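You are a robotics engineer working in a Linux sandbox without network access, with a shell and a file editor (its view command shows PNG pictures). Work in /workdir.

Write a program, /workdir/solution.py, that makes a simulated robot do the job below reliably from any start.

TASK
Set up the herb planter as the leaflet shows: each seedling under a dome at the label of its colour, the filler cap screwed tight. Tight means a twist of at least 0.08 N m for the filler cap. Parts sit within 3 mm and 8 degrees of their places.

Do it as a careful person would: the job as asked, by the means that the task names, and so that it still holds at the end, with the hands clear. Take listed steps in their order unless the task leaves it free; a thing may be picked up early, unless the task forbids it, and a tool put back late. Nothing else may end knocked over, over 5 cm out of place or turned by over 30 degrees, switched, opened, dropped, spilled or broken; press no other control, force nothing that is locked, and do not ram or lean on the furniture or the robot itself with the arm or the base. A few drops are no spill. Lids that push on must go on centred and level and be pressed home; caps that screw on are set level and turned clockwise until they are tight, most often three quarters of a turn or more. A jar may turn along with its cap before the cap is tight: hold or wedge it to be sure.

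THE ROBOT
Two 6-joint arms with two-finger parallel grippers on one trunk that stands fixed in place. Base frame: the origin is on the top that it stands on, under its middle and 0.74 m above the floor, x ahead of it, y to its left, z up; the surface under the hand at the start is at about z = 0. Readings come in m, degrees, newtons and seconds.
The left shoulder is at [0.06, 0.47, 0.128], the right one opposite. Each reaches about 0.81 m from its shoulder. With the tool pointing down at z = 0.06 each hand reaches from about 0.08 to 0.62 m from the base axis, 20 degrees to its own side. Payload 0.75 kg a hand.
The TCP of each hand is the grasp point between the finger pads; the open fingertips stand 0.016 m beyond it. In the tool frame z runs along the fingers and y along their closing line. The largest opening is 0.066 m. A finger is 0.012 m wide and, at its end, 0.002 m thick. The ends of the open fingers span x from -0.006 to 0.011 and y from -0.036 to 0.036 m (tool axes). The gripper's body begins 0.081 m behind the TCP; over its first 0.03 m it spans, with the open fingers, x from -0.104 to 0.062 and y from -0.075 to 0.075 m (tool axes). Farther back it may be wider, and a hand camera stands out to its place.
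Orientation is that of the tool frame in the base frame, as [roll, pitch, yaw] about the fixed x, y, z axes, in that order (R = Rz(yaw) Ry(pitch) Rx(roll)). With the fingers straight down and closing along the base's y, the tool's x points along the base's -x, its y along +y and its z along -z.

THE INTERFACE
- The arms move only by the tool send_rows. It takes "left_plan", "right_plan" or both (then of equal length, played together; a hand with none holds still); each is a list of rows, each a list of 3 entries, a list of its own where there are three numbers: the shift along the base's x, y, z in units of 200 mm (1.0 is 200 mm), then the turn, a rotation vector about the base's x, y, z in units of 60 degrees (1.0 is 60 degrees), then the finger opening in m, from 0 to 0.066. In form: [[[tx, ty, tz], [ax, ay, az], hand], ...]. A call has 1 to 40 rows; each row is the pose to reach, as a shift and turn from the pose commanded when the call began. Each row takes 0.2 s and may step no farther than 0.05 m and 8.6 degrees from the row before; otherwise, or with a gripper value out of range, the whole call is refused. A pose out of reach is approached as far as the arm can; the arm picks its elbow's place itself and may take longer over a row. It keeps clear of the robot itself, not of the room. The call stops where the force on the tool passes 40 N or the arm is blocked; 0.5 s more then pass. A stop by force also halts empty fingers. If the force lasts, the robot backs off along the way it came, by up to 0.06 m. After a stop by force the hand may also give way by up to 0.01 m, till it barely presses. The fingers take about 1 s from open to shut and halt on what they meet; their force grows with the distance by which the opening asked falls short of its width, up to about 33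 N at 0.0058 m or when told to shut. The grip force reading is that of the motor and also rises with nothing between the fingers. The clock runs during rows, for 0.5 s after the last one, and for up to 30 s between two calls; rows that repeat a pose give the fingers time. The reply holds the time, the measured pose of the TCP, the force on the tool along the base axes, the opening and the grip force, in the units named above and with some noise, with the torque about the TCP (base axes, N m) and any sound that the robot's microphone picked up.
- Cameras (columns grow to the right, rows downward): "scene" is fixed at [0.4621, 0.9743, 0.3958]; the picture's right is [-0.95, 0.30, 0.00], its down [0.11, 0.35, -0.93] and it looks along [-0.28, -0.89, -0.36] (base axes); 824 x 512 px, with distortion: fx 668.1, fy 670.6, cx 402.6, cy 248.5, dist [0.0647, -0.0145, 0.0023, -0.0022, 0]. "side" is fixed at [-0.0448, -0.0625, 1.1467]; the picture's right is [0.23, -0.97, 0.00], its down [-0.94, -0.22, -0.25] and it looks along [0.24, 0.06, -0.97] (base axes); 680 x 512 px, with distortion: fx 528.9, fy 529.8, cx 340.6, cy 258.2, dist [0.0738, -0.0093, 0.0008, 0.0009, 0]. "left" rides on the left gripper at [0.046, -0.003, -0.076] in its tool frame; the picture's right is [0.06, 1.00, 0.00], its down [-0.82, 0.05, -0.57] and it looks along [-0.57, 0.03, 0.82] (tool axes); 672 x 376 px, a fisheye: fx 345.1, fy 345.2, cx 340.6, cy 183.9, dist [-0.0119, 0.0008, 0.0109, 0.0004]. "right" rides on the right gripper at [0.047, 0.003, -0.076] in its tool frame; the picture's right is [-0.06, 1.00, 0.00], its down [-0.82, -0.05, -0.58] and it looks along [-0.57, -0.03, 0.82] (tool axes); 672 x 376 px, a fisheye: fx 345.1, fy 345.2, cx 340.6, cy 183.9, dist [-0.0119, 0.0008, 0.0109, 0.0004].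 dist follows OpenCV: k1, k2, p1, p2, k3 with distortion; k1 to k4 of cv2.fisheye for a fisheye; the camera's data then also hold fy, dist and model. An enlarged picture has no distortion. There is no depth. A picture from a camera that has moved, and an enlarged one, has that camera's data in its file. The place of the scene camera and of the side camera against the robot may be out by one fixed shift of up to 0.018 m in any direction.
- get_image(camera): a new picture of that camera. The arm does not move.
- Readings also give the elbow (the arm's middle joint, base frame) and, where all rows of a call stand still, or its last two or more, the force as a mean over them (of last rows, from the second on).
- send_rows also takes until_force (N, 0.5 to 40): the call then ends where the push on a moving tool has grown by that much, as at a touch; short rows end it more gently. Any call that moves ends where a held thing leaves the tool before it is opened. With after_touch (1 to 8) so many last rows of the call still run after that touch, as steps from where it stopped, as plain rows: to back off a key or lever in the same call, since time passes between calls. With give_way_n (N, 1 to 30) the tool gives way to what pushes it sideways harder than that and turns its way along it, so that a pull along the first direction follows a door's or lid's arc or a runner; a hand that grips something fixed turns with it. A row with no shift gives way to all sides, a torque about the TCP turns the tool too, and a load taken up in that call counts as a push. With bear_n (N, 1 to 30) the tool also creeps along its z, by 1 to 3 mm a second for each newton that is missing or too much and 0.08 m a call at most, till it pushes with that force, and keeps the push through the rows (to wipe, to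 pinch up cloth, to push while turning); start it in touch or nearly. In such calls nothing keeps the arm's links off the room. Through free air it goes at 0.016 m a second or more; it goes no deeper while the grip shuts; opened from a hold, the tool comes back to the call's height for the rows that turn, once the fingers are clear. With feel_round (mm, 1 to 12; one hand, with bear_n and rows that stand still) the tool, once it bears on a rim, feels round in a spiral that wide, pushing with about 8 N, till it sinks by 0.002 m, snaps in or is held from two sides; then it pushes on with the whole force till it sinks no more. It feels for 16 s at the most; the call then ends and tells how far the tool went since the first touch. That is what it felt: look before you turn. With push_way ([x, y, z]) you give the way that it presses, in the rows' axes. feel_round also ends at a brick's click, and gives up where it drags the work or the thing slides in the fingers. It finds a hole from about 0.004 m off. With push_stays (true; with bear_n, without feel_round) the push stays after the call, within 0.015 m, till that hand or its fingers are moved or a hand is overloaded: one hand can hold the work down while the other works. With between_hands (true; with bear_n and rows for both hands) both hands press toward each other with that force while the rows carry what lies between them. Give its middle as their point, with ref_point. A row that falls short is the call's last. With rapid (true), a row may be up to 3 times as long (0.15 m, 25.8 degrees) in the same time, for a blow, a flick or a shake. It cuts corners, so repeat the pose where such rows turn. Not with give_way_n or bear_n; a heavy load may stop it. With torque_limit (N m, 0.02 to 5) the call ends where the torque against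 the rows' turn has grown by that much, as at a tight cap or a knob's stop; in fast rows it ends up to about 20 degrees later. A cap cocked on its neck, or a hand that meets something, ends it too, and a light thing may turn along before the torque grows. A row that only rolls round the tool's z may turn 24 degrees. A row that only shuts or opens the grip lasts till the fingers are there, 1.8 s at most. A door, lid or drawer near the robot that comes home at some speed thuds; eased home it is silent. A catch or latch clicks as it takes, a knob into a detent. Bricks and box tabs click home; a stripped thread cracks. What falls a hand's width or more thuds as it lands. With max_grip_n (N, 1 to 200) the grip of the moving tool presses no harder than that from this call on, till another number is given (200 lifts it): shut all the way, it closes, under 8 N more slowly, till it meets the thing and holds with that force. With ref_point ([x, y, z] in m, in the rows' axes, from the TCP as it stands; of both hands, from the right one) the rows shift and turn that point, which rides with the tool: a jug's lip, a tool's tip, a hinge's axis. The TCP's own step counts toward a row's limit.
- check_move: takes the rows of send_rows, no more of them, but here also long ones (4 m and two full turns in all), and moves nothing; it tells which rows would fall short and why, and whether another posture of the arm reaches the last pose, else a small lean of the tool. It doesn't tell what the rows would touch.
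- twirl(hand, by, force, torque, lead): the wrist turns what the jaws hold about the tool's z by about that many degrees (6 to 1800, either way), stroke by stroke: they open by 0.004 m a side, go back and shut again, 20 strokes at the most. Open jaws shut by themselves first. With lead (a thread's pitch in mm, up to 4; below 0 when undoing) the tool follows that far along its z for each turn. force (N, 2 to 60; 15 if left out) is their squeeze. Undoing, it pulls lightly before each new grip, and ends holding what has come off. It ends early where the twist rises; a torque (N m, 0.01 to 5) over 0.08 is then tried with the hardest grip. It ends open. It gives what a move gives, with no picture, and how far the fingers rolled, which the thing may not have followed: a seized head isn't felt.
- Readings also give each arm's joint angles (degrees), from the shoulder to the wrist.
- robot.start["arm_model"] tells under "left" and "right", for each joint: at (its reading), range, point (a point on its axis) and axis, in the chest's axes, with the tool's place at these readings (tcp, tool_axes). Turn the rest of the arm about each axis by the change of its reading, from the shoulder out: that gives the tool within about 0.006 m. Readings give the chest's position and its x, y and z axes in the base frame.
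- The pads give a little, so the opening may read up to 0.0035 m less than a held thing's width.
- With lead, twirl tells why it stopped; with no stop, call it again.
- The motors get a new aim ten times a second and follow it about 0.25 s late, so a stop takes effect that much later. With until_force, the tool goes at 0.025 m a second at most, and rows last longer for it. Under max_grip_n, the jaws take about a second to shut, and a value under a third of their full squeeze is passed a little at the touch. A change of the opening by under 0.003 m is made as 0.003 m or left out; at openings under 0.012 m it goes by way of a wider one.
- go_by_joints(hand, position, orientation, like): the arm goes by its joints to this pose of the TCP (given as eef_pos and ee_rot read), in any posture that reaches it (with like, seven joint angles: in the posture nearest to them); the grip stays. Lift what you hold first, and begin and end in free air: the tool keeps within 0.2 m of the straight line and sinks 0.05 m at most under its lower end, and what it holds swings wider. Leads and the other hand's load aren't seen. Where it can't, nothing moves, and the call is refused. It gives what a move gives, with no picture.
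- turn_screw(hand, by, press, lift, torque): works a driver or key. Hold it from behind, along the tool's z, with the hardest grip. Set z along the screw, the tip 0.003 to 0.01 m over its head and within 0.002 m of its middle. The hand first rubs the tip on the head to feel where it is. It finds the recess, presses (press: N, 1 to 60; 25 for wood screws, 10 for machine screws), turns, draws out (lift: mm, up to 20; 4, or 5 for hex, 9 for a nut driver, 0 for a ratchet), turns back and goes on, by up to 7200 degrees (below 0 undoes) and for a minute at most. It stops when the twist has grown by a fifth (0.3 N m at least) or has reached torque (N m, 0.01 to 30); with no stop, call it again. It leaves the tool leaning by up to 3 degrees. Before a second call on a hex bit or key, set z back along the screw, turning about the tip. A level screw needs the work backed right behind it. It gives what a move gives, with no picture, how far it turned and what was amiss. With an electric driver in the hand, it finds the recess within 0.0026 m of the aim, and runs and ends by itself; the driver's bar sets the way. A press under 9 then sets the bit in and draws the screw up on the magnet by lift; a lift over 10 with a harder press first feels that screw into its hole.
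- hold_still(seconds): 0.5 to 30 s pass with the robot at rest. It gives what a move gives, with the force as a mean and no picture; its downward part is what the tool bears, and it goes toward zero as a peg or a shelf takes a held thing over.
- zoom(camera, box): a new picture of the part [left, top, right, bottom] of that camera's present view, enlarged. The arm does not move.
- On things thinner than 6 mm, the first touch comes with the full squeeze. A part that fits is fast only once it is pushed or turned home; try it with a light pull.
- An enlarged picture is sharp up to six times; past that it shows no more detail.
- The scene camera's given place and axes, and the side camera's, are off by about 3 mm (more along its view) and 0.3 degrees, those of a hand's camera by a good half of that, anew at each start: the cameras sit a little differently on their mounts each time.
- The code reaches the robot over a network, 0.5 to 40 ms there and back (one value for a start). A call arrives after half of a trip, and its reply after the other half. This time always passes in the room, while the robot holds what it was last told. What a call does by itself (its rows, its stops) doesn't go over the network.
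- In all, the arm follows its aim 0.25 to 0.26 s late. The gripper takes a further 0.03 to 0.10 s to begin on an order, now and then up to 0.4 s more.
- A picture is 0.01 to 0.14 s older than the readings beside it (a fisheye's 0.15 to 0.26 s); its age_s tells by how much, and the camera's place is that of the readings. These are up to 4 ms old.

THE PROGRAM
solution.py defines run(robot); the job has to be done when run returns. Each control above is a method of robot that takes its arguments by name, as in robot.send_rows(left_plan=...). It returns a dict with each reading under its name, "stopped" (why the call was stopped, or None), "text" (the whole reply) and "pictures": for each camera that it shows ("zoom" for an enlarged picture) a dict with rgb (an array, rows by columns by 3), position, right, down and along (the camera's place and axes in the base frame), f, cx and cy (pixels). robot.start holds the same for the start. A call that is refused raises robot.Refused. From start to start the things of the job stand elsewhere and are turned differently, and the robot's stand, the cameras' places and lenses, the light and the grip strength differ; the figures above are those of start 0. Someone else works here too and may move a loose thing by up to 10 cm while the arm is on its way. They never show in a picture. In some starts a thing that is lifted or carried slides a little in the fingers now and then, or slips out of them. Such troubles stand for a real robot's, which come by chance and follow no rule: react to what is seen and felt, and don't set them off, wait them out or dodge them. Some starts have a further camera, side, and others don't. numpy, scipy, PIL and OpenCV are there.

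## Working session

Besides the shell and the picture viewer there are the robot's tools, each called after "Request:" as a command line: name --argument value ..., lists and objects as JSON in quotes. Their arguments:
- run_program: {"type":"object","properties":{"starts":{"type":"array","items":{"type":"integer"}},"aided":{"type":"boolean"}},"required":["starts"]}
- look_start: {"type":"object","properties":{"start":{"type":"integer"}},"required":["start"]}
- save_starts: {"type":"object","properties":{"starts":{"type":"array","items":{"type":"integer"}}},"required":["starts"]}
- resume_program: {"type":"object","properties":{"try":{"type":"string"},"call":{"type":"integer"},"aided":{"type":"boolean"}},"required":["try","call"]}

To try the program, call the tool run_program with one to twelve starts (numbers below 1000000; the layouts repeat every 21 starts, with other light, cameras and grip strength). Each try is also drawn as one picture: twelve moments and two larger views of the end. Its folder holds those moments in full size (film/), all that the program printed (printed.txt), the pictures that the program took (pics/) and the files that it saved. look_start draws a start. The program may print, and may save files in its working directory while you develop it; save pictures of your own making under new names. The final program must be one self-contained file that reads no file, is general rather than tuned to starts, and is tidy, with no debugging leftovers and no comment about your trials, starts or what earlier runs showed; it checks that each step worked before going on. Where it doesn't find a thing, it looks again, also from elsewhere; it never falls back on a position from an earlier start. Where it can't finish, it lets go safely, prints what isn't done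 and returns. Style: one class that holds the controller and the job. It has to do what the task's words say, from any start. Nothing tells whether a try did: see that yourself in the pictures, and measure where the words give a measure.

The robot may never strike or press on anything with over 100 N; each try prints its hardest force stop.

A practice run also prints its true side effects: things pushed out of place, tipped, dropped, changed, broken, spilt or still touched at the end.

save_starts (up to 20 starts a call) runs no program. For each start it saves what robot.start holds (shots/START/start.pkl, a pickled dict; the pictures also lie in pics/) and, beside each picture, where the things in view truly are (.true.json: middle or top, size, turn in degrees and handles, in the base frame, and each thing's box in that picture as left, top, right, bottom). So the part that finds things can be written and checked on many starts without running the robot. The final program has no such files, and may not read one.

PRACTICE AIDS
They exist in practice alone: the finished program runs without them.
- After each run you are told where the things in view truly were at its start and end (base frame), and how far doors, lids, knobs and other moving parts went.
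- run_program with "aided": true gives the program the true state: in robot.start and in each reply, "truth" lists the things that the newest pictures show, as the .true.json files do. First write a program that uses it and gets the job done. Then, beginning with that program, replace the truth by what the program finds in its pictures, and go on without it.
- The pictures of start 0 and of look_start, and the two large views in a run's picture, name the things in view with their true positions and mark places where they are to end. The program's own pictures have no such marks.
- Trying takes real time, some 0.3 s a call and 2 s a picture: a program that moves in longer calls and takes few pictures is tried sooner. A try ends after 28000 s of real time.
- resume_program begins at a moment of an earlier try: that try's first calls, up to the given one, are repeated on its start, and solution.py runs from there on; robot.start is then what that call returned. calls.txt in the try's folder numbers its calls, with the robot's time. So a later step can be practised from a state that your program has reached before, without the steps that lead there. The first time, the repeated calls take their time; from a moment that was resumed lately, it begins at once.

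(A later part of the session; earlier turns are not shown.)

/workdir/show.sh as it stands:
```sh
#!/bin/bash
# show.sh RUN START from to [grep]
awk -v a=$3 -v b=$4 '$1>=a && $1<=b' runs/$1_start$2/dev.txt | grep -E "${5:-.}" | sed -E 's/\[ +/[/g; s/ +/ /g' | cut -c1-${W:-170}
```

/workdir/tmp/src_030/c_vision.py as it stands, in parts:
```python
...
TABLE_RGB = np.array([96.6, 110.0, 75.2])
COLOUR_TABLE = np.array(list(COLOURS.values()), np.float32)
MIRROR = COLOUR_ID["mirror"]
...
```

```bash
cd /workdir && grep -h " sleeve \[" runs/01[5-7]_*/dev.txt runs/02[0-2]_*/dev.txt runs/03[04]_*/dev.txt | grep -v "^ *[0-9]* *[0-9]* *[0-9]* *=" | sed -E 's/np.float32//g; s/[][(),]//g' | awk '{a=$5;b=$6; if(a<b){t=a;a=b;b=t}; printf "%.2f/%.2f ",a,b}' | tr ' ' '\n' | sort -n | tr '\n' ' '; echo; grep -hE " sleeve +(True|False)" runs/03[04]_*/dev.txt | awk '{print $5,$7}' | sort | uniq -c | awk '{printf "%s:%s:%s ",$2,$3,$1}'; cat build.py | head -50
```

```text
0.01/-0.01 0.01/-0.06 0.01/-0.08 0.02/-0.06 0.02/-0.10 0.03/-0.04 0.04/-0.10 0.05/-0.11 0.05/-0.12 0.05/-0.13 0.05/-0.16 0.06/-0.11 0.06/-0.11 0.06/-0.13 0.06/-0.15 0.06/-0.15 0.06/-0.15 0.07/-0.11 0.07/-0.11 0.07/-0.13 0.07/-0.14 0.07/-0.14 0.07/-0.18 0.08/-0.06 0.09/-0.11 0.10/-0.02 0.10/0.00 0.11/-0.08 0.12/-0.07 0.13/-0.05 0.13/-0.12 0.13/-0.13 0.14/-0.02 0.14/-0.05 0.15/-0.03 0.15/-0.03 0.15/-0.10 0.16/-0.03 0.16/-0.12 0.17/-0.07 0.18/-0.09 0.18/-0.11 0.19/-0.09 0.23/-0.02 0.23/-0.08 0.23/-0.08 0.23/-0.09 0.24/-0.05 0.24/-0.10 0.25/-0.04 0.25/-0.06 0.26/-0.04 0.26/-0.05 0.26/-0.08 0.26/-0.09 0.26/-0.09 0.26/-0.09 0.26/-0.11 0.27/-0.06 0.27/-0.08 0.27/-0.10 0.27/-0.12 0.28/-0.05 0.28/-0.06 0.28/-0.07 0.28/-0.07 0.28/-0.08 0.28/-0.10 0.28/-0.11 0.28/-0.12 0.28/-0.14 0.29/-0.05 0.29/-0.08 0.29/-0.15 0.30/-0.04 0.30/-0.15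 0.31/-0.01 0.31/-0.04 0.32/-0.03 0.32/-0.07 0.32/-0.08 0.32/-0.10 0.32/-0.12 0.33/-0.04 0.33/-0.09 0.33/-0.10 0.34/-0.02 0.34/-0.03 0.34/-0.06 0.35/-0.07 0.35/-0.08 0.36/-0.08 0.36/-0.09 0.37/-0.04 0.40/-0.09 0.43/-0.01 
True:0.59:1 True:0.61:2 True:0.65:1 True:0.68:1 True:0.69:1 True:0.70:3 True:0.71:3 True:0.72:1 True:0.74:4 True:0.75:4 True:0.76:1 True:0.77:2 True:0.78:3 True:0.79:1 True:0.80:2 True:0.81:4 True:0.82:1 True:0.83:1 True:0.84:1 True:0.85:4 True:0.86:1 True:0.87:1 True:0.89:2 True:0.91:5 True:0.92:1 True:0.93:2 True:0.94:2 True:0.97:1 import sys,glob,base64,zlib
s=''.join(open(f).read() for f in sorted(glob.glob('/workdir/src/[a-z]_*.py')))
if 'dev' in sys.argv:
    def before(a,b):
        global s
        assert s.count(a)==1,(a,s.count(a)); s=s.replace(a,b+a)
    before('        if max(contrasts) > max','        self.note("sleeve", contrasts)\n')
    before('        if np.max(shares) > max','        self.note("post", shares)\n')
    before('                if behind < (0.0038','                self.note("lower", name, height, behind + max(height, -0.001))\n')
    before('share=share, length=found.sum()','d=d, edges=edges, residual=target - J @ d, quality=quality, ')
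    d=open('/workdir/dev.py').read()
    for a in sys.argv:
        if a.endswith('.pkl'): d=d.replace('RESUME=[','RESUME=[%r,'%base64.b64encode(zlib.compress(open(a,'rb').read())))
        if a.startswith('until='): d=d.replace('UNTIL=None','UNTIL=%r'%a[6:])
        if a.startswith('{'): d=d.replace('SABOTAGE={}','SABOTAGE='+a)
    s+=d
open('/workdir/solution.py','w').write(s); compile(s,'solution.py','exec'); print(len(s.split('\n')),'lines')
```

```bash
cd /workdir && python3 exp/ev.py 034 104 118 121 122 124 127 128 | cut -c1-170 | head -90
```

```text
== 104 44 MISSING ['leaflet', 'cup 3', 'sleeve', 'post'] | 79 FOUND cup 3 [280 508 -0] | 138 WIGGLE deck 0.9000 | 139 WIGGLE deck 1.8000 | 141 !deck does not go home | 16
== 118 45 MISSING ['hood', 'float', 'dome 3', 'sleeve', 'post'] | 48 FOUND dome 3 [187 -580 0] | 50 FOUND float [289 -463 -0] | 73 FOUND hood [581 280 -0] | 138 WIGGLE de
== 121 45 MISSING ['sleeve', 'post'] | 113 !cap lost | 115 FOUND cap [492 -288 -0] | 144 !tank lost
== 122 45 MISSING ['purple', 'dome 3', 'sleeve', 'post'] | 50 FOUND dome 3 [281 -482 0] | 82 FOUND purple [306 473 1] | 113 WIGGLE float 0.9000 | 114 WIGGLE float 1.8000 
== 124 44 MISSING ['cup 3', 'sleeve', 'post'] | 60 FOUND cup 3 [169 163 -0] | 255 !cup 3 lost | 260 FOUND cup 3 [213 229 -0] | 390 !dome 2 lost x2 | 415 FOUND fallen dome
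== 127 43 MISSING ['leaflet', 'sleeve', 'post'] | 112 WIGGLE deck 0.9000 | 473 WIGGLE post 0.9000 | 474 WIGGLE post 1.8000 | 476 !post does not go home
== 128 44 MISSING ['cup 3', 'sleeve', 'post'] | 82 FOUND cup 3 [276 451 0] | 173 WIGGLE cap 0.9000 | 255 !cup 2 lost | 258 FOUND cup 2 [76 208 -0] | 320 WIGGLE green 0.90
```

```bash
cd /workdir && for f in runs/01[3-7]_*/dev.txt runs/02[0-2]_*/dev.txt runs/03[04]_*/dev.txt; do n=$(grep -c " sleeve \[np" $f); [ $n -gt 1 ] && echo $f $(grep " sleeve \[np" $f | head -4 | sed -E 's/np.float32//g; s/[][(),]//g' | awk '{printf "%s: %.2f/%.2f ",$1,$5,$6}'); done; for f in runs/01[3-7]_*/dev.txt runs/02[0-2]_*/dev.txt runs/03[04]_*/dev.txt; do grep " post \[np" $f | head -4 | sed -E 's/np.float(32|64)//g; s/[][(),]//g' | awk '{a=$5;b=$6; if(a<b){t=a;a=b;b=t}; printf "%.2f/%.2f+",a,b} END{printf " "}'; done; echo; for s in 104 121 124 127; do python3 exp/ev.py 034 $s | cut -c1-700; done
```

```text
runs/016_start76/dev.txt 79: -0.06/0.08 85: -0.10/0.15
runs/034_start120/dev.txt 49: -0.04/0.03 55: -0.15/0.06 61: -0.13/0.07 67: -0.10/0.02
            0.85/0.41+ 0.89/0.28+ 0.90/0.35+ 0.96/0.43+ 0.83/0.12+ 0.87/0.62+ 0.98/0.41+ 0.90/0.12+ 0.88/0.27+ 0.91/0.30+ 0.87/0.64+ 0.75/0.69+0.76/0.53+ 0.87/0.51+ 0.90/0.44+ 0.82/0.28+ 0.92/0.17+ 0.86/0.56+ 0.97/0.26+ 0.82/0.12+ 0.86/0.41+ 0.89/0.27+ 0.88/0.41+0.96/0.50+ 0.84/0.12+ 0.96/0.12+ 0.64/0.40+ 0.86/0.58+ 0.97/0.54+ 0.87/0.58+ 0.86/0.13+ 0.86/0.71+0.76/0.59+ 0.84/0.40+ 0.87/0.57+ 0.83/0.16+ 0.87/0.12+ 0.88/0.66+ 0.80/0.13+  0.87/0.47+ 0.90/0.59+ 0.85/0.70+0.87/0.70+ 0.69/0.55+0.91/0.39+ 0.91/0.69+ 0.99/0.46+ 0.98/0.31+ 0.85/0.13+ 0.89/0.60+ 0.94/0.16+ 0.85/0.30+ 0.93/0.34+ 0.84/0.20+ 0.89/0.44+ 0.61/0.17+ 0.89/0.58+ 0.51/0.46+0.97/0.56+ 0.91/0.59+ 0.94/0.47+ 0.81/0.11+ 0.99/0.69+ 0.96/0.56+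 0.78/0.57+ 0.83/0.68+ 0.90/0.37+ 0.92/0.36+ 0.86/0.33+ 0.87/0.12+ 0.90/0.33+ 0.89/0.20+ 0.89/0.69+ 0.95/0.65+ 0.88/0.57+ 0.88/0.60+ 0.76/0.58+ 0.92/0.50+ 
== 104 44 MISSING ['leaflet', 'cup 3', 'sleeve', 'post'] | 79 FOUND cup 3 [280 508 -0] | 138 WIGGLE deck 0.9000 | 139 WIGGLE deck 1.8000 | 141 !deck does not go home | 162 WIGGLE deck 0.9000 | 172 !cap lost | 174 FOUND cap [453 -99 -0]
== 121 45 MISSING ['sleeve', 'post'] | 113 !cap lost | 115 FOUND cap [492 -288 -0] | 144 !tank lost
== 124 44 MISSING ['cup 3', 'sleeve', 'post'] | 60 FOUND cup 3 [169 163 -0] | 255 !cup 3 lost | 260 FOUND cup 3 [213 229 -0] | 390 !dome 2 lost x2 | 415 FOUND fallen dome 2 [277 -437 0] | 549 WIGGLE hood 0.9000
== 127 43 MISSING ['leaflet', 'sleeve', 'post'] | 112 WIGGLE deck 0.9000 | 473 WIGGLE post 0.9000 | 474 WIGGLE post 1.8000 | 476 !post does not go home
```

```bash
cd /workdir && W=130 ./show.sh 034 104 122 166 'deck|tank|float|look|TROUBLE' | grep -v "cup\|dome" | head -70
```

```text
 124 392 446 look left tcp [316.06 17.80 143.68]
 124 392 446 deck True sh 0.98 len 177 shown 0.18 chi 14.6 d [-1.71 -1.06 -2.52] [0.17 0.38 -0.00] 
 126 394 450 look left tcp [318.62 15.55 132.97]
 126 394 452 deck True sh 0.97 len 178 shown 0.19 chi 4.7 d [0.33 -0.32 -0.20] [0.06 0.00 -0.04] 
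 126 394 452 doubt tank deck 0.74
 128 402 460 look right tcp [298.68 -68.83 177.42]
 128 402 461 deck True sh 0.75 len 271 shown 0.68 chi 6.9 d [-1.50 -0.18 -1.02] [0.06 -0.15 -0.02] 
 129 402 465 look right zoom tcp [298.68 -69.19 177.64]
 129 402 467 deck True sh 0.83 len 284 shown 0.38 chi 2.6 d [-0.26 -0.09 0.19] [-0.04 0.06 0.14] 
 129 402 467 doubt tank deck 0.73
 131 412 476 look right tcp [366.95 -75.40 203.32]
 131 412 476 tank True sh 1.00 len 19 shown 0.13 chi 4.9 d [-0.13 2.28 -0.30] [0.02 0.00 -0.18] 
 131 412 477 deck True sh 0.79 len 247 shown 0.55 chi 17.7 d [-1.89 1.21 -0.40] [0.43 0.31 -0.15] 
 132 412 480 look right zoom tcp [365.80 -76.08 203.50]
 132 412 481 deck True sh 0.90 len 271 shown 0.27 chi 144.8 d [2.31 -2.03 1.00] [-0.18 -0.29 0.28] 
 132 412 481 doubt tank deck 0.90
 132 412 481 doubt tank deck 0.90
 134 416 484 OVER deck tank [-0.33 -0.50 25.67 0.07 0.05 -0.29] | 
 135 417 486 lower deck 0.0187 0.0201
 136 419 487 lower deck 0.0115 0.0104
 137 420 489 lower deck 0.0043 0.0066
 138 422 490 lower deck -0.0030 0.0059
 138 422 490 WIGGLE deck 0.9000
 139 427 496 lower deck -0.0030 0.0059
 139 427 496 WIGGLE deck 1.8000
 140 433 501 lower deck -0.0030 0.0057
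 141 435 503 TROUBLE the deck does not go home
 145 447 515 look left tcp [318.76 19.34 145.64]
 145 447 515 deck True sh 0.92 len 166 shown 0.18 chi 17.5 d [-2.87 2.20 -1.32] [0.62 1.12 -0.18] 
 147 450 519 look left tcp [318.09 15.36 133.24]
 147 450 520 deck True sh 0.96 len 174 shown 0.18 chi 2.1 d [-0.04 -0.26 -0.27] [0.01 -0.08 0.03] 
 147 450 520 doubt tank deck 1.01
 150 463 533 look right tcp [192.47 -15.49 179.14]
 150 463 534 deck True sh 0.96 len 531 shown 0.75 chi 1.0 d [0.13 -0.18 -0.02] [0.04 -0.01 -0.15] 
 151 463 538 look right zoom tcp [192.45 -15.76 179.20]
 151 463 539 deck True sh 0.88 len 247 shown 0.27 chi 10.1 d [-0.18 -0.13 0.80] [-0.09 0.00 -0.00] 
 151 463 539 doubt tank deck 1.01
 153 466 542 look right tcp [193.72 -16.71 175.89]
 153 466 543 deck True sh 0.95 len 538 shown 0.76 chi 3.6 d [0.38 0.12 -0.22] [-0.08 -0.05 0.02] 
 154 466 547 look right zoom tcp [193.62 -16.60 175.93]
 154 466 548 deck True sh 0.88 len 244 shown 0.27 chi 8.1 d [0.04 -0.30 0.74] [-0.08 0.01 -0.00] 
 154 466 548 doubt tank deck 1.09
 156 470 552 look right tcp [193.89 -15.73 177.55]
 156 470 554 deck True sh 0.96 len 537 shown 0.75 chi 5.8 d [0.30 0.27 0.02] [0.07 -0.10 0.10] 
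 157 470 558 look right zoom tcp [193.82 -15.67 177.55]
 157 470 558 deck True sh 0.87 len 245 shown 0.28 chi 9.7 d [0.22 -0.10 0.64] [-0.06 0.07 -0.06] 
 157 470 558 doubt tank deck 1.17
 158 473 559 OVER deck tank [0.55 0.12 24.88 0.10 -0.10 -0.12] | 
 159 474 560 lower deck 0.0187 0.0195
 160 476 562 lower deck 0.0115 0.0110
 161 477 563 lower deck 0.0043 0.0044
 162 478 564 lower deck -0.0030 0.0024
 162 478 564 WIGGLE deck 0.9000
 163 484 569 lower deck -0.0030 0.0004
```

```bash
cd /workdir && W=130 ./show.sh 034 127 448 496 'post|deck|look|TROUBLE' | head -64
```

```text
 450 1105 1090 look right tcp [458.18 -333.83 184.12]
 450 1105 1090 post True sh 0.97 len 85 shown 1.00 chi 1.5 d [0.05 -0.24 0.75] [-0.06 -0.14 -0.06] 
 450 1105 1090 deck True sh 0.72 len 21 shown 0.07 chi 1.8 d [0.32 -0.13 -0.50] [0.08 0.15 0.08] 
 458 1125 1110 look right tcp [297.28 42.13 269.45]
 458 1125 1110 deck True sh 0.79 len 80 shown 0.21 chi 5.3 d [-1.52 0.42 -0.68] [0.10 -0.06 -0.01] 
 458 1125 1111 post True sh 0.84 len 88 shown 0.72 chi 26.3 d [14.38 0.32 0.81] [-0.05 -5.22 0.17] 
 460 1127 1114 look right tcp [298.30 42.30 261.65]
 460 1127 1115 deck True sh 0.85 len 94 shown 0.23 chi 0.2 d [-0.04 -0.06 0.13] [0.09 -0.14 0.03] 
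 460 1127 1115 post True sh 0.92 len 98 shown 0.69 chi 4.7 d [-0.15 1.75 1.44] [0.60 0.07 -0.17] 
 460 1127 1115 doubt deck post 2.06
 462 1134 1124 look left tcp [302.50 171.19 221.62]
 462 1134 1124 deck True sh 0.90 len 55 shown 0.16 chi 0.9 d [0.49 -0.40 0.57] [-0.10 -0.07 -0.06] 
 462 1134 1126 post True sh 0.96 len 76 shown 0.94 chi 1.0 d [0.07 -1.10 0.46] [-0.30 0.03 -0.29] 
 463 1134 1129 look left zoom tcp [302.61 171.16 221.57]
 463 1134 1130 deck True sh 0.90 len 98 shown 0.13 chi 14.6 d [0.25 1.00 0.76] [0.28 0.04 0.11] 
 463 1134 1132 post True sh 0.87 len 63 shown 0.35 chi 38.0 d [-0.02 1.38 0.72] [0.22 0.07 2.42] 
 463 1134 1132 doubt deck post 4.09
 466 1149 1148 look left tcp [183.16 87.47 224.96]
 466 1149 1148 deck True sh 0.95 len 78 shown 0.15 chi 0.1 d [0.18 -0.17 0.06] [0.02 0.05 0.06] 
 466 1149 1149 post True sh 0.92 len 105 shown 0.87 chi 9.5 d [-11.66 1.22 7.61] [0.39 3.90 -1.87] 
 467 1149 1152 look left zoom tcp [183.26 87.46 225.11]
 467 1149 1152 deck True sh 1.00 len 92 shown 0.08 chi 9.2 d [-0.54 0.52 0.62] [-0.07 0.01 0.04] 
 467 1149 1153 post True sh 0.86 len 61 shown 0.32 chi 12.2 d [-1.03 -0.31 -0.25] [0.01 0.08 0.16] 
 467 1149 1153 doubt deck post 0.37
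 467 1149 1153 doubt deck post 0.37
 470 1155 1161 OVER post deck [0.23 0.36 28.53 0.07 -0.04 -0.03] | 
 471 1157 1163 lower post 0.0217 0.0212
 472 1158 1165 lower post 0.0135 0.0126
 473 1159 1168 lower post 0.0052 0.0110
 473 1159 1168 WIGGLE post 0.9000
 474 1165 1178 lower post 0.0052 0.0109
 474 1165 1178 WIGGLE post 1.8000
 475 1170 1191 lower post 0.0052 0.0107
 476 1172 1195 TROUBLE the post does not go home
 482 1197 1220 look right tcp [298.31 42.92 258.04]
 482 1197 1221 deck True sh 0.78 len 75 shown 0.19 chi 6.3 d [-0.80 -1.77 -0.42] [-0.06 -0.06 -0.00] 
 482 1197 1221 post True sh 0.71 len 70 shown 0.92 chi 13.4 d [-6.53 2.97 -5.00] [1.13 2.10 -1.52] 
 484 1199 1224 look right tcp [297.99 40.33 257.73]
 484 1199 1225 deck True sh 0.84 len 87 shown 0.20 chi 1.3 d [0.29 0.11 0.09] [0.14 -0.20 -0.04] 
 484 1199 1225 post True sh 0.97 len 93 shown 0.89 chi 46.2 d [13.80 -0.29 -3.84] [-0.11 -4.86 1.06] 
 484 1199 1225 doubt deck post 8.23
 486 1208 1234 look left tcp [365.26 105.41 175.78]
 486 1208 1234 deck True sh 0.91 len 152 shown 0.30 chi 2.2 d [0.60 -0.45 -0.09] [0.21 -0.02 0.10] 
 486 1208 1236 post True sh 0.96 len 128 shown 0.85 chi 2.7 d [-6.87 0.50 -1.04] [0.32 2.25 -0.16] 
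 487 1208 1239 look left zoom tcp [365.45 105.63 175.48]
 487 1208 1240 deck True sh 0.91 len 173 shown 0.16 chi 3.7 d [0.03 0.84 0.33] [0.01 -0.01 -0.08] 
 487 1208 1240 post True sh 0.97 len 69 shown 0.36 chi 6.9 d [0.55 -0.05 -1.50] [0.05 -0.01 -0.09] 
 487 1208 1240 doubt deck post 0.82
 490 1225 1256 look left tcp [240.22 155.39 216.08]
 490 1225 1256 deck True sh 0.98 len 132 shown 0.35 chi 2.7 d [-0.61 0.67 -0.37] [0.11 0.17 -0.19] 
 490 1225 1257 post True sh 0.94 len 111 shown 0.90 chi 13.0 d [0.48 -2.01 0.82] [-0.56 -0.49 0.17] 
 491 1225 1260 look left zoom tcp [240.14 155.15 216.20]
 491 1225 1260 deck True sh 0.99 len 123 shown 0.13 chi 9.7 d [0.57 -0.42 0.83] [-0.07 0.02 0.18] 
 491 1225 1262 post True sh 1.00 len 75 shown 0.35 chi 5.1 d [0.22 -0.70 -0.04] [-0.17 -0.19 -0.09] 
 491 1225 1262 doubt deck post 0.32
 491 1225 1262 doubt deck post 0.32
```

```bash
cd /workdir && wc -l src/*.py && cat tmp/ed2.py
```

```text
   142 src/a_geom.py
   267 src/b_parts.py
   224 src/c_vision.py
   145 src/d_arm.py
   159 src/e_ways.py
   555 src/f_planter.py
   681 src/g_job.py
  2173 total
import os; os.chdir('/workdir/src')
A='a_geom.py'; B='b_parts.py'; C='c_vision.py'; D='d_arm.py'; E='e_ways.py'; F='f_planter.py'; G='g_job.py'; DEV='../dev.py'
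def sub(f,a,b,n=1):
    s=open(f).read(); assert s.count(a)==n,(f,a,s.count(a)); open(f,'w').write(s.replace(a,b))
def between(f,a,b,new):
    s=open(f).read(); i=s.index(a); j=s.index(b,i); open(f,'w').write(s[:i]+new+s[j:])
```

```bash
cd /workdir && sed -n 1,330p src/g_job.py
```

```text
    # -------------------------------------------------------------- finding things

    def review(self, view, apart=()):
        """Corrects the places of the standing things in a view; tells for each whether it is seen."""
        eye, seen = self.eye(view)[:3, 3], {}
        for name in self.things():
            node, T = self.nodes[name], self.place(name)
            if name in ("leaflet", *apart) or node["parent"] in HANDS or np.linalg.norm(T[:3, 3] - eye) > 0.5:
                continue
            if self.in_sight(view, [(node["shape"], T)]):
                seen[name] = self.track(view, name)
        return seen

    def best_fit(self, view, kind, poses, leeway):
        """Of the fits of a thing near each of these poses, the best that is good enough, in a list."""
        others = self.in_sight(view, self.standing() + self.robot_shapes(view))
        fits = [fit(view, self.shapes[kind], inv(self.eye(view)) @ T, leeway, others) for T in poses]
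        fits = [found for found in fits if found and found["share"] > CUES[kind][3] + 0.05 and found["shown"] > 0.55
                and found["pinned"] > 0.06 * found["length"]]
        return sorted(fits, key=lambda found: found["share"] * found["length"])[-1:]

    def candidates(self, view, kind, level, fall=None):
        """Fits of a thing that stands at this level, or that has fallen there and is tipped by about fall degrees;
        the best one for each patch of its colour in a view."""
        model, eye = self.shapes[kind], self.eye(view)
        colour, height, width = GLASS_CUE if kind == "dome" and fall and fall > 90 else CUES[kind][:3]
        alike = [(other, T) for other, T in self.standing(["tank", "deck"] if level else [])
                 if other is SHAPES["leaflet"] or colour in other["colours"] or colour == "glass"]
        H = self.relation("table", view["hand"] + " camera")[1][3:]
        skew_view = np.sqrt(np.trace(H @ self.cov @ H.T) / 3) / DEG + 0.3
        leeway = spread((6, 6, 2 + 4 * skew_view), (skew_view, skew_view, 4 if kind in SYMMETRY else 0.01))
        if fall is not None:
            leeway = centred(spread(8, 10), model["middle"], np.eye(3))
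        rests = frame(UP * level) @ resting(kind, fall, 15 if fall else 10)
        patches = carried(rests, np.array([[*model["middle"][:2], height * MM]]))[:, 0]
        known = self.in_sight(view, alike + self.robot_shapes(view))
        for spot in cue_spots(view, eye, colour, width, patches[0, 2], known):
            poses = [moved(T, spot - patch) for T, patch in zip(rests, patches)]
            ranked = sweep(view, eye, model, poses, model["radius"] * 0.9 if width >= 20 else 0.03)
            likely = [T for score, T in ranked[:4 if len(poses) > 20 else 2] if score > 0.25]
            yield from self.best_fit(view, kind, likely, leeway)

    def search(self, view, name):
        """Looks in a view for a thing on the table, or for the planter by its deck."""
        kind = name.split()[0]
        by_deck = name == "tank" and "deck" in self.done
        sign, offset = ("deck", self.nodes["deck"]["pose"]) if by_deck else (kind, np.eye(4))
        for found in self.candidates(view, sign, offset[2, 3]):
            T = self.eye(view) @ found["pose"] @ inv(offset)
            level = frame([*T[:2, 3], 0.002 if kind in HERBS else 0], yaw=heading(T))
            inner = apply(level, SHAPES[kind]["middle"] + (SHAPES[kind]["corners"] - SHAPES[kind]["middle"]) * 0.6)
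            taken = self.standing(["leaflet", *(["tray"] if kind in HERBS else HERBS if kind == "tray" else [])])
            if clearance(inner, taken + self.fixtures) < 0 or other_herb(view, found["pose"], kind):
                continue
            turn = heading(self.place(name)) - heading(T) if name in self.nodes else 0
            alike = frame(yaw=turn - wrap(turn, 2 * np.pi / SYMMETRY.get(kind, 24)))
            level, T = level @ alike, T @ alike
            self.add(name, "table", level, spread((80, 80, 2.5 if kind in HERBS else 0.2),
                                                  (0.15, 0.15, 20 if kind in SYMMETRY else 0.01)), kind)
            self.constrain(view["hand"] + " camera", name, np.eye(6), motion(level, T), [4 * MM] * 3 + [2 * DEG] * 3)
            self.track(view, sign if by_deck else name)
            return

    def search_fallen(self, view, name):
        """Looks in a view for a part that may lie anyhow, and makes sure of it from more sides."""
        node, kind, eye = self.nodes[name], name.split()[0], self.eye(view)
        middle, last, ends = SHAPES[kind]["middle"], (node["parent"], node["pose"]), node.get("ends", [])
        leeway, former = centred(spread(8, 10), middle, np.eye(3)), apply(self.place(name), middle)
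        barred = [thing for thing in self.standing() if thing[0] is SHAPES[kind] or thing[0] is SHAPES["leaflet"]]
        usual = [self.place(parent) @ pose for parent, pose in [last, *ends]]
        fits = self.best_fit(view, kind, usual, self.nudge(name))
        fits += [found for level in (0, DECK_TOP) for fall in (0, *FALLS.get(kind, ()))
                 for found in self.candidates(view, kind, level, fall)]

        def promise(found):
            point, skin = apply(eye @ found["pose"], middle), apply(eye @ found["pose"], SHAPES[kind]["points"])
            astray = headroom(skin, self.standing(["leaflet"])) > 0.015 or not on_table(point)
            if astray or clearance(point[None], barred) < 0.01 or other_herb(view, found["pose"], kind):
                return 0
            refuted = sum(np.linalg.norm(point - other) < 0.025 for other in self.refuted)
            return found["share"] ** 3 * found["length"] * np.exp(-np.linalg.norm(point - former) / 0.3 - refuted / 2)

        if not any(map(promise, fits)):
            return
        self.add(name, "table", eye @ max(fits, key=promise)["pose"], 2 * leeway, kind)
        self.track(view, name)
        if not self.attempt(self.verify, view["hand"], name):
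            self.refuted.append(apply(self.place(name), middle))
            self.add(name, *last, leeway, kind)
            raise self.lose(name)
        for parent, pose in ends:
            if np.linalg.norm(motion(self.place(parent) @ pose, self.place(name))[:3]) < 6 * MM:
                return self.attach(name, parent)
        self.lay_to_rest(name)

    def lay_to_rest(self, name):
        """A part that is all but in a pose of rest on the table is taken to be in that pose."""
        node, level = self.nodes[name], self.place(name)[2]
        rests = np.vstack([resting(node["kind"], fall, 360) for fall in (0, *FALLS.get(node["kind"], ())[1:])])
        up, levels = level[:3], (rests[:, None] @ node["how"]["turns"])[..., 2, :].reshape(-1, 4)
        change = levels[(levels[:, :3] @ up).argmax()] - level
        if np.linalg.norm(change[:3]) < 13 * DEG and abs(change @ np.r_[node["shape"]["middle"], 1]) < 6 * MM:
            rows = np.block([[np.zeros((3, 3)), skew(up)], [up, np.zeros(3)]])
            self.constrain("table", name, rows, change, [0.3 * DEG] * 3 + [0.3 * MM])

    def verify(self, hand, name):
        """Whether a part shows well where it is thought to be from two sides, before it fails to from two."""
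        model, T, seen = self.nodes[name]["shape"], self.place(name), []
        for bearing in np.arctan2(T[1, 2], T[0, 2]) + np.array([45, 135, 90, 0]) * DEG:
            point = apply(self.place(name), model["middle"])
            self.review(self.inspect(hand, self.in_the_open(point, name), 0.26, 35 * DEG, bearing, [name]), [name])
            view = self.look(hand, point, 3 * model["radius"])
            found = self.track(view, name, self.nudge(name)) and self.measure(view, name, spread(0.4, 0.3))
            seen.append(found and (found["share"] > PROOF.get(name, 0) or None))
            if 2 in (seen.count(True), seen.count(False)):
                break
        return seen.count(True) == 2

    def in_the_open(self, point, name):
        """A point of a thing, raised till no other thing is round or over it."""
        column = point + np.outer(np.arange(15), UP * 0.01)
        covered = np.flatnonzero(clearance(column[:-1, None], self.standing([name])) < 0.01)
        return column[covered.max(initial=-1) + 1]

    def find_leaflet(self, view):
        """The leaflet stands behind the deck; its place matters only for keeping clear of it."""
        eye, model = self.eye(view), SHAPES["leaflet"]
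        poses = [frame([0.55, 0, 0], yaw=yaw * DEG) for yaw in range(-102, -77, 3)]
        others = self.in_sight(view, self.standing(["leaflet"]) + self.robot_shapes(view))
        found = fit(view, model, inv(eye) @ sweep(view, eye, model, poses, 0.18)[0][1],
                    spread((10, 8, 1), (0.5, 0.5, 2)), others)
        if found and found["length"] > max(self.nodes["leaflet"]["length"], 60) and found["share"] > CUES["leaflet"][3]:
            T = eye @ found["pose"]
            self.nodes["leaflet"].update(pose=frame([*T[:2, 3], 0], yaw=heading(T)), length=found["length"])

    def find_sleeve(self, bearing):
        """Turns the tank's frame so that its sleeve, a bright rim round a dark hole, is under the deck's small hole."""
        contrasts = []
        for side in (1, -1):
            home = seat(np.multiply(STEM_HOLE, side), 0)
            top = apply(self.place("tank") @ home, UP * 0.034)
            view = self.inspect(self.nearer_hand(top), top, 0.24, slant=15 * DEG, bearing=bearing)
            self.review(view)
            pose, ring = inv(self.eye(view)) @ self.place("tank") @ home, SHAPES["sleeve"]["edges"]["P"]
            rim, hole = [sample(view["rgb"], project(view["lens"], apply(pose, ring * [k, k, 1]))[None]).sum(-1)
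                         for k in (1.12, 0.8)]
            contrasts.append(np.percentile(np.log((rim + 9) / (hole + 9)), 35))
        if max(contrasts) > max(min(contrasts), 0) + 0.1:
            self.turn_frame("tank", np.pi * np.argmax(contrasts))
            self.add("sleeve", "tank", seat(STEM_HOLE, 0), spread((0.2, 0.2, 0.05), 0.01), "sleeve")

    def find_post(self, bearing):
        """The post stands in the middle of its stand, one way or the other."""
        top, shares = apply(self.place("stand"), UP * 0.15), []
        view = self.inspect(self.nearer_hand(top), top, 0.2, slant=30 * DEG, bearing=bearing)
        self.review(view)
        view = self.look(view["hand"], top, 0.09)
        for yaw in (0, np.pi / 2):
            self.add("post", "stand", frame([0, 0, 4 * MM], yaw=yaw), spread((0.5, 0.5, 0.3), (0.5, 0.5, 2)), "post")
            found = self.measure(view, "post", spread(0.3, 0.1))
            shares.append(found["share"] if found else np.nan)
        self.nodes["post"].update(pose=frame([0, 0, 4 * MM], yaw=np.argmax(shares) * np.pi / 2), kind=None)
        if np.max(shares) > max(np.min(shares) + 0.15, 0.6):
            self.nodes["post"]["kind"] = "post"
            self.track(view, "post")

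    def read_labels(self, view):
        """The labels' colours along the deck; their lettering pales them, so they are told apart by rank."""
        pose = inv(self.eye(view)) @ self.place("deck")
        across = np.stack(np.meshgrid(np.arange(-24, 25, 2), np.arange(-59, -47, 2), 14), -1).reshape(-1, 3)
        pixels = project(view["lens"], apply(pose, (across + np.array([[[x, 0, 0]] for x, _ in HOLES])) * MM))
        colours = np.log(sample(view["rgb"], pixels).mean(1) + 4)
        red, blue = (colours[:, [0, 2]] - colours[:, [1]]).T
        places = [red.argmin(), blue.argmax(), blue.argmin()]
        if sorted(places) == [0, 1, 2] and red.min() < -0.08 and blue.max() > 0.04 and blue.min() < -0.8:
            self.labels = [HERBS[places.index(k)] for k in range(3)]
            self.nodes["deck"]["shape"] = self.shapes["deck"] = deck_shape(self.labels)

    def missing(self):
        found = [name for name, node in self.nodes.items() if node["kind"] and node.get("length", 1)]
        found += ["labels"] * bool(self.labels)
        return [name for name in ("deck", "labels", "tank", "leaflet", *LOOSE, "sleeve", "post") if name not in found]

    def take_in(self, view, wanted=("deck", "tank", *LOOSE)):
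        """Learns all that a view tells about the things that are known and those that are missing."""
        self.review(view)
        for name in wanted:
            if name in self.missing() and (name == "deck" or "deck" in self.nodes):
                self.search(view, name)
        if "deck" in self.things() and not self.labels:
            self.read_labels(view)

    def survey(self):
        """Finds every part; the views of the planter, from several sides, also show the arms' errors. Till the
        leaflet is seen, the ground behind the planter is kept clear for it."""
        self.add("leaflet", "table", frame([0.5, 0, 0], yaw=-np.pi / 2), spread(0.01, 0.01), "leaflet")
        self.nodes["leaflet"]["length"] = 0
        for hand in HANDS:
            self.attempt(self.park, hand)
        for hand in HANDS:
            for x, y, distance, slant, bearing in SURVEY:
                point = (x, y * SIDE[hand], 0.03 if y else 0.01)
                view = self.attempt(self.inspect, hand, point, distance, slant * DEG, bearing * SIDE[hand] * DEG)
                if view and y:
                    self.take_in(view)
                elif view:
                    self.find_tips(view)
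                    self.take_in(view, ["deck", "tank"])
                    if x > 0.4 and "deck" in self.things():
                        self.find_leaflet(view)
            self.attempt(self.park, hand)

    def lose(self, name):
        """Notes that a thing, with what rides on it, is not where it was thought to be."""
        if name in self.done and self.loose(name):
            self.done.remove(name)
        self.nodes[name]["kind"] = None
        self.gone.discard(name)
        return RuntimeError(f"the {name} is not where it was")

    def look_again(self, view, name):
        """Tries whether a lost thing shows near its old place after all, by itself or by what rides on it."""
        self.nodes[name]["kind"] = name.split()[0]
        self.loosen(name, 6 * SHOVE)
        if not self.track(view, "deck" if name == "tank" and "deck" in self.done else name):
            self.lose(name)

    def look_for(self, name, tries):
        """One look for a missing thing: from some side where it was last, or at some part of the table."""
        bearing, known = tries * 50 * DEG, "deck" if name == "labels" else name
        handled = "ends" in self.nodes.get(name, {})
        if dict(labels="deck", sleeve="tank", post="stand").get(name) in self.missing():
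            return
        if name == "leaflet":
            point = (0.43, 0.06 * np.sin(2 * tries + 1), 0.01)
            return self.find_leaflet(self.inspect(self.nearer_hand(point), point, 0.4, 25 * DEG, np.sin(bearing) / 2))
        if name == "sleeve" and name not in self.nodes:
            return self.find_sleeve(bearing)
        if name == "post" and not handled:
            return self.find_post(bearing)
        near = known in self.nodes and tries < 6
        point = apply(self.place(known), SHAPES[known.split()[0]]["middle"]) if near else GRID[tries % len(GRID)]
        point = self.in_the_open(point, known)
        view = self.inspect(self.nearer_hand(point), point, 0.28 + 0.08 * (tries % 2), bearing=bearing, about=[known])
        if near and name in self.nodes and not handled:
            self.look_again(view, name)
        if name in self.missing() and name in self.nodes and name.split()[0] in HANDLING and (handled or tries > 2):
            self.search_fallen(view, name)
        if name in self.missing():
            self.take_in(view)

    def find_missing(self, needed):
        """Looks for all that is missing, each thing for a while; it cannot go on without those that are needed."""
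        for name in list(self.gone):
            self.lose(name)
        self.searches = {name: count for name, count in self.searches.items() if name in self.missing()}
        while wanted := [name for name in self.missing() if self.searches.get(name, 0) < len(GRID) + 6]:
            self.floor, tries = SAFE_HEIGHT, self.searches.get(wanted[0], 0)
            self.searches[wanted[0]] = tries + 1
            self.attempt(self.look_for, wanted[0], tries)
        self.floor = 0.0
        for name in {"deck", "labels", "tank", *needed} & set(self.missing()):
            raise RuntimeError(f"the {name} cannot be found")

    def confirm_site(self, view, seat_name, apart=()):
        """Whether the planter, with this seat on it, still stands where it did; None if the view does not tell."""
        for leeway, play in ((SHOVE / 400, 0), (SHOVE / 10, 3), (SHOVE, 6)):
            self.loosen("tank", leeway)
            self.loosen(view["hand"], np.diag(np.r_[np.zeros(12), play * JOINT_ERROR[12:]] ** 2))
            seen = [result for name, result in self.review(view, apart).items() if name in ("tank", "deck", seat_name)]
            if True in seen or False not in seen:
                return True in seen or None
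        return False

    def confirm(self, view, name):
        """Makes sure of a part's place in a close view, and first of the planter's if it is on that."""
        on_planter = self.root(name) == "tank"
        if on_planter and self.confirm_site(view, self.nodes[name]["parent"], [name]) is False:
            raise self.lose("tank")
        if not self.track(view, name, self.nudge(name)):
            if self.root(name) == "stand":
                self.lose("stand")
            raise self.lose(name)
        if not on_planter:
            self.review(view, [name])

    # -------------------------------------------------------------- handling

    def above(self, name, tool, height):
        """The tool's frame, lifted till the fingertips are that far over a part's top."""
        top = apply(self.place(name), self.nodes[name]["shape"]["corners"])[:, 2].max()
        return moved(tool, UP * (top + height - apply(tool, FINGERTIP)[2]))

    def well_above(self, name, tool, opening):
        """The tool's frame, lifted off a part till the fingers can go between this opening and their widest."""
        tools = np.array([self.above(name, tool, height) for height in np.arange(0.022, 0.12, 0.008)])
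        swept = np.vstack([hand_points(width) for width in np.linspace(opening, WIDE_OPEN, 4)])
        return tools[np.minimum(clearance(carried(tools, swept), self.bulk(name)), 4 * MM).argmax()]

    def close_on(self, hand, name, grip):
        """Comes down on a part and takes this grip on it."""
        arm, hold, planned = self.arms[hand], grip["hold"], self.place(name)
        self.make_way(hand)
        arm["opening"] = WIDE_OPEN
        self.travel(hand, self.posture(hand, self.well_above(name, planned @ hold, grip["opening"])))
        self.confirm(self.look(hand), name)
        if np.linalg.norm(motion(planned, self.place(name))[:3]) > 0.012:
            raise RuntimeError(f"the {name} was moved")
        self.grip(hand, grip["opening"])
        self.settle(hand, self.above(name, self.place(name) @ hold, 0.005), 3 * MM, 3 * MM, FINGERTIP)
        self.confirm(self.look(hand), name)
        missing = self.settle(hand, self.place(name) @ hold, 1.2 * MM, 0.9 * MM, FINGERTIP, free=False)
        if np.linalg.norm(missing) > 3 * MM:
            raise RuntimeError(f"the fingers met something at the {name}")
        self.grip(hand, 0, max_grip_n=self.nodes[name]["how"]["force"])
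        if not -0.005 < arm["width"] - grip["width"] < 0.002:
            raise RuntimeError(f"the {name} is not in the grip")

    def pick(self, hand, name, grip):
        """Grips a part and lifts it free."""
        node = self.nodes[name]
        self.close_on(hand, name, grip)
        node.update(grip=grip, ends=[(node["parent"], node["pose"])])
        self.attach(name, hand)
        self.arms[hand]["holds"] = name
        self.loosen(name, spread((0.6, 2, 0.4), (1.5, 1.5, 2 if node["kind"] in SYMMETRY else 0.01)))
        closing = node["pose"][1, :3]
        rows = [np.r_[closing, np.cross(grip["point"], closing)], np.r_[0, 0, 0, np.cross(UP, closing)]]
        offsets = [-apply(node["pose"], grip["point"])[1], -closing[2]]
```

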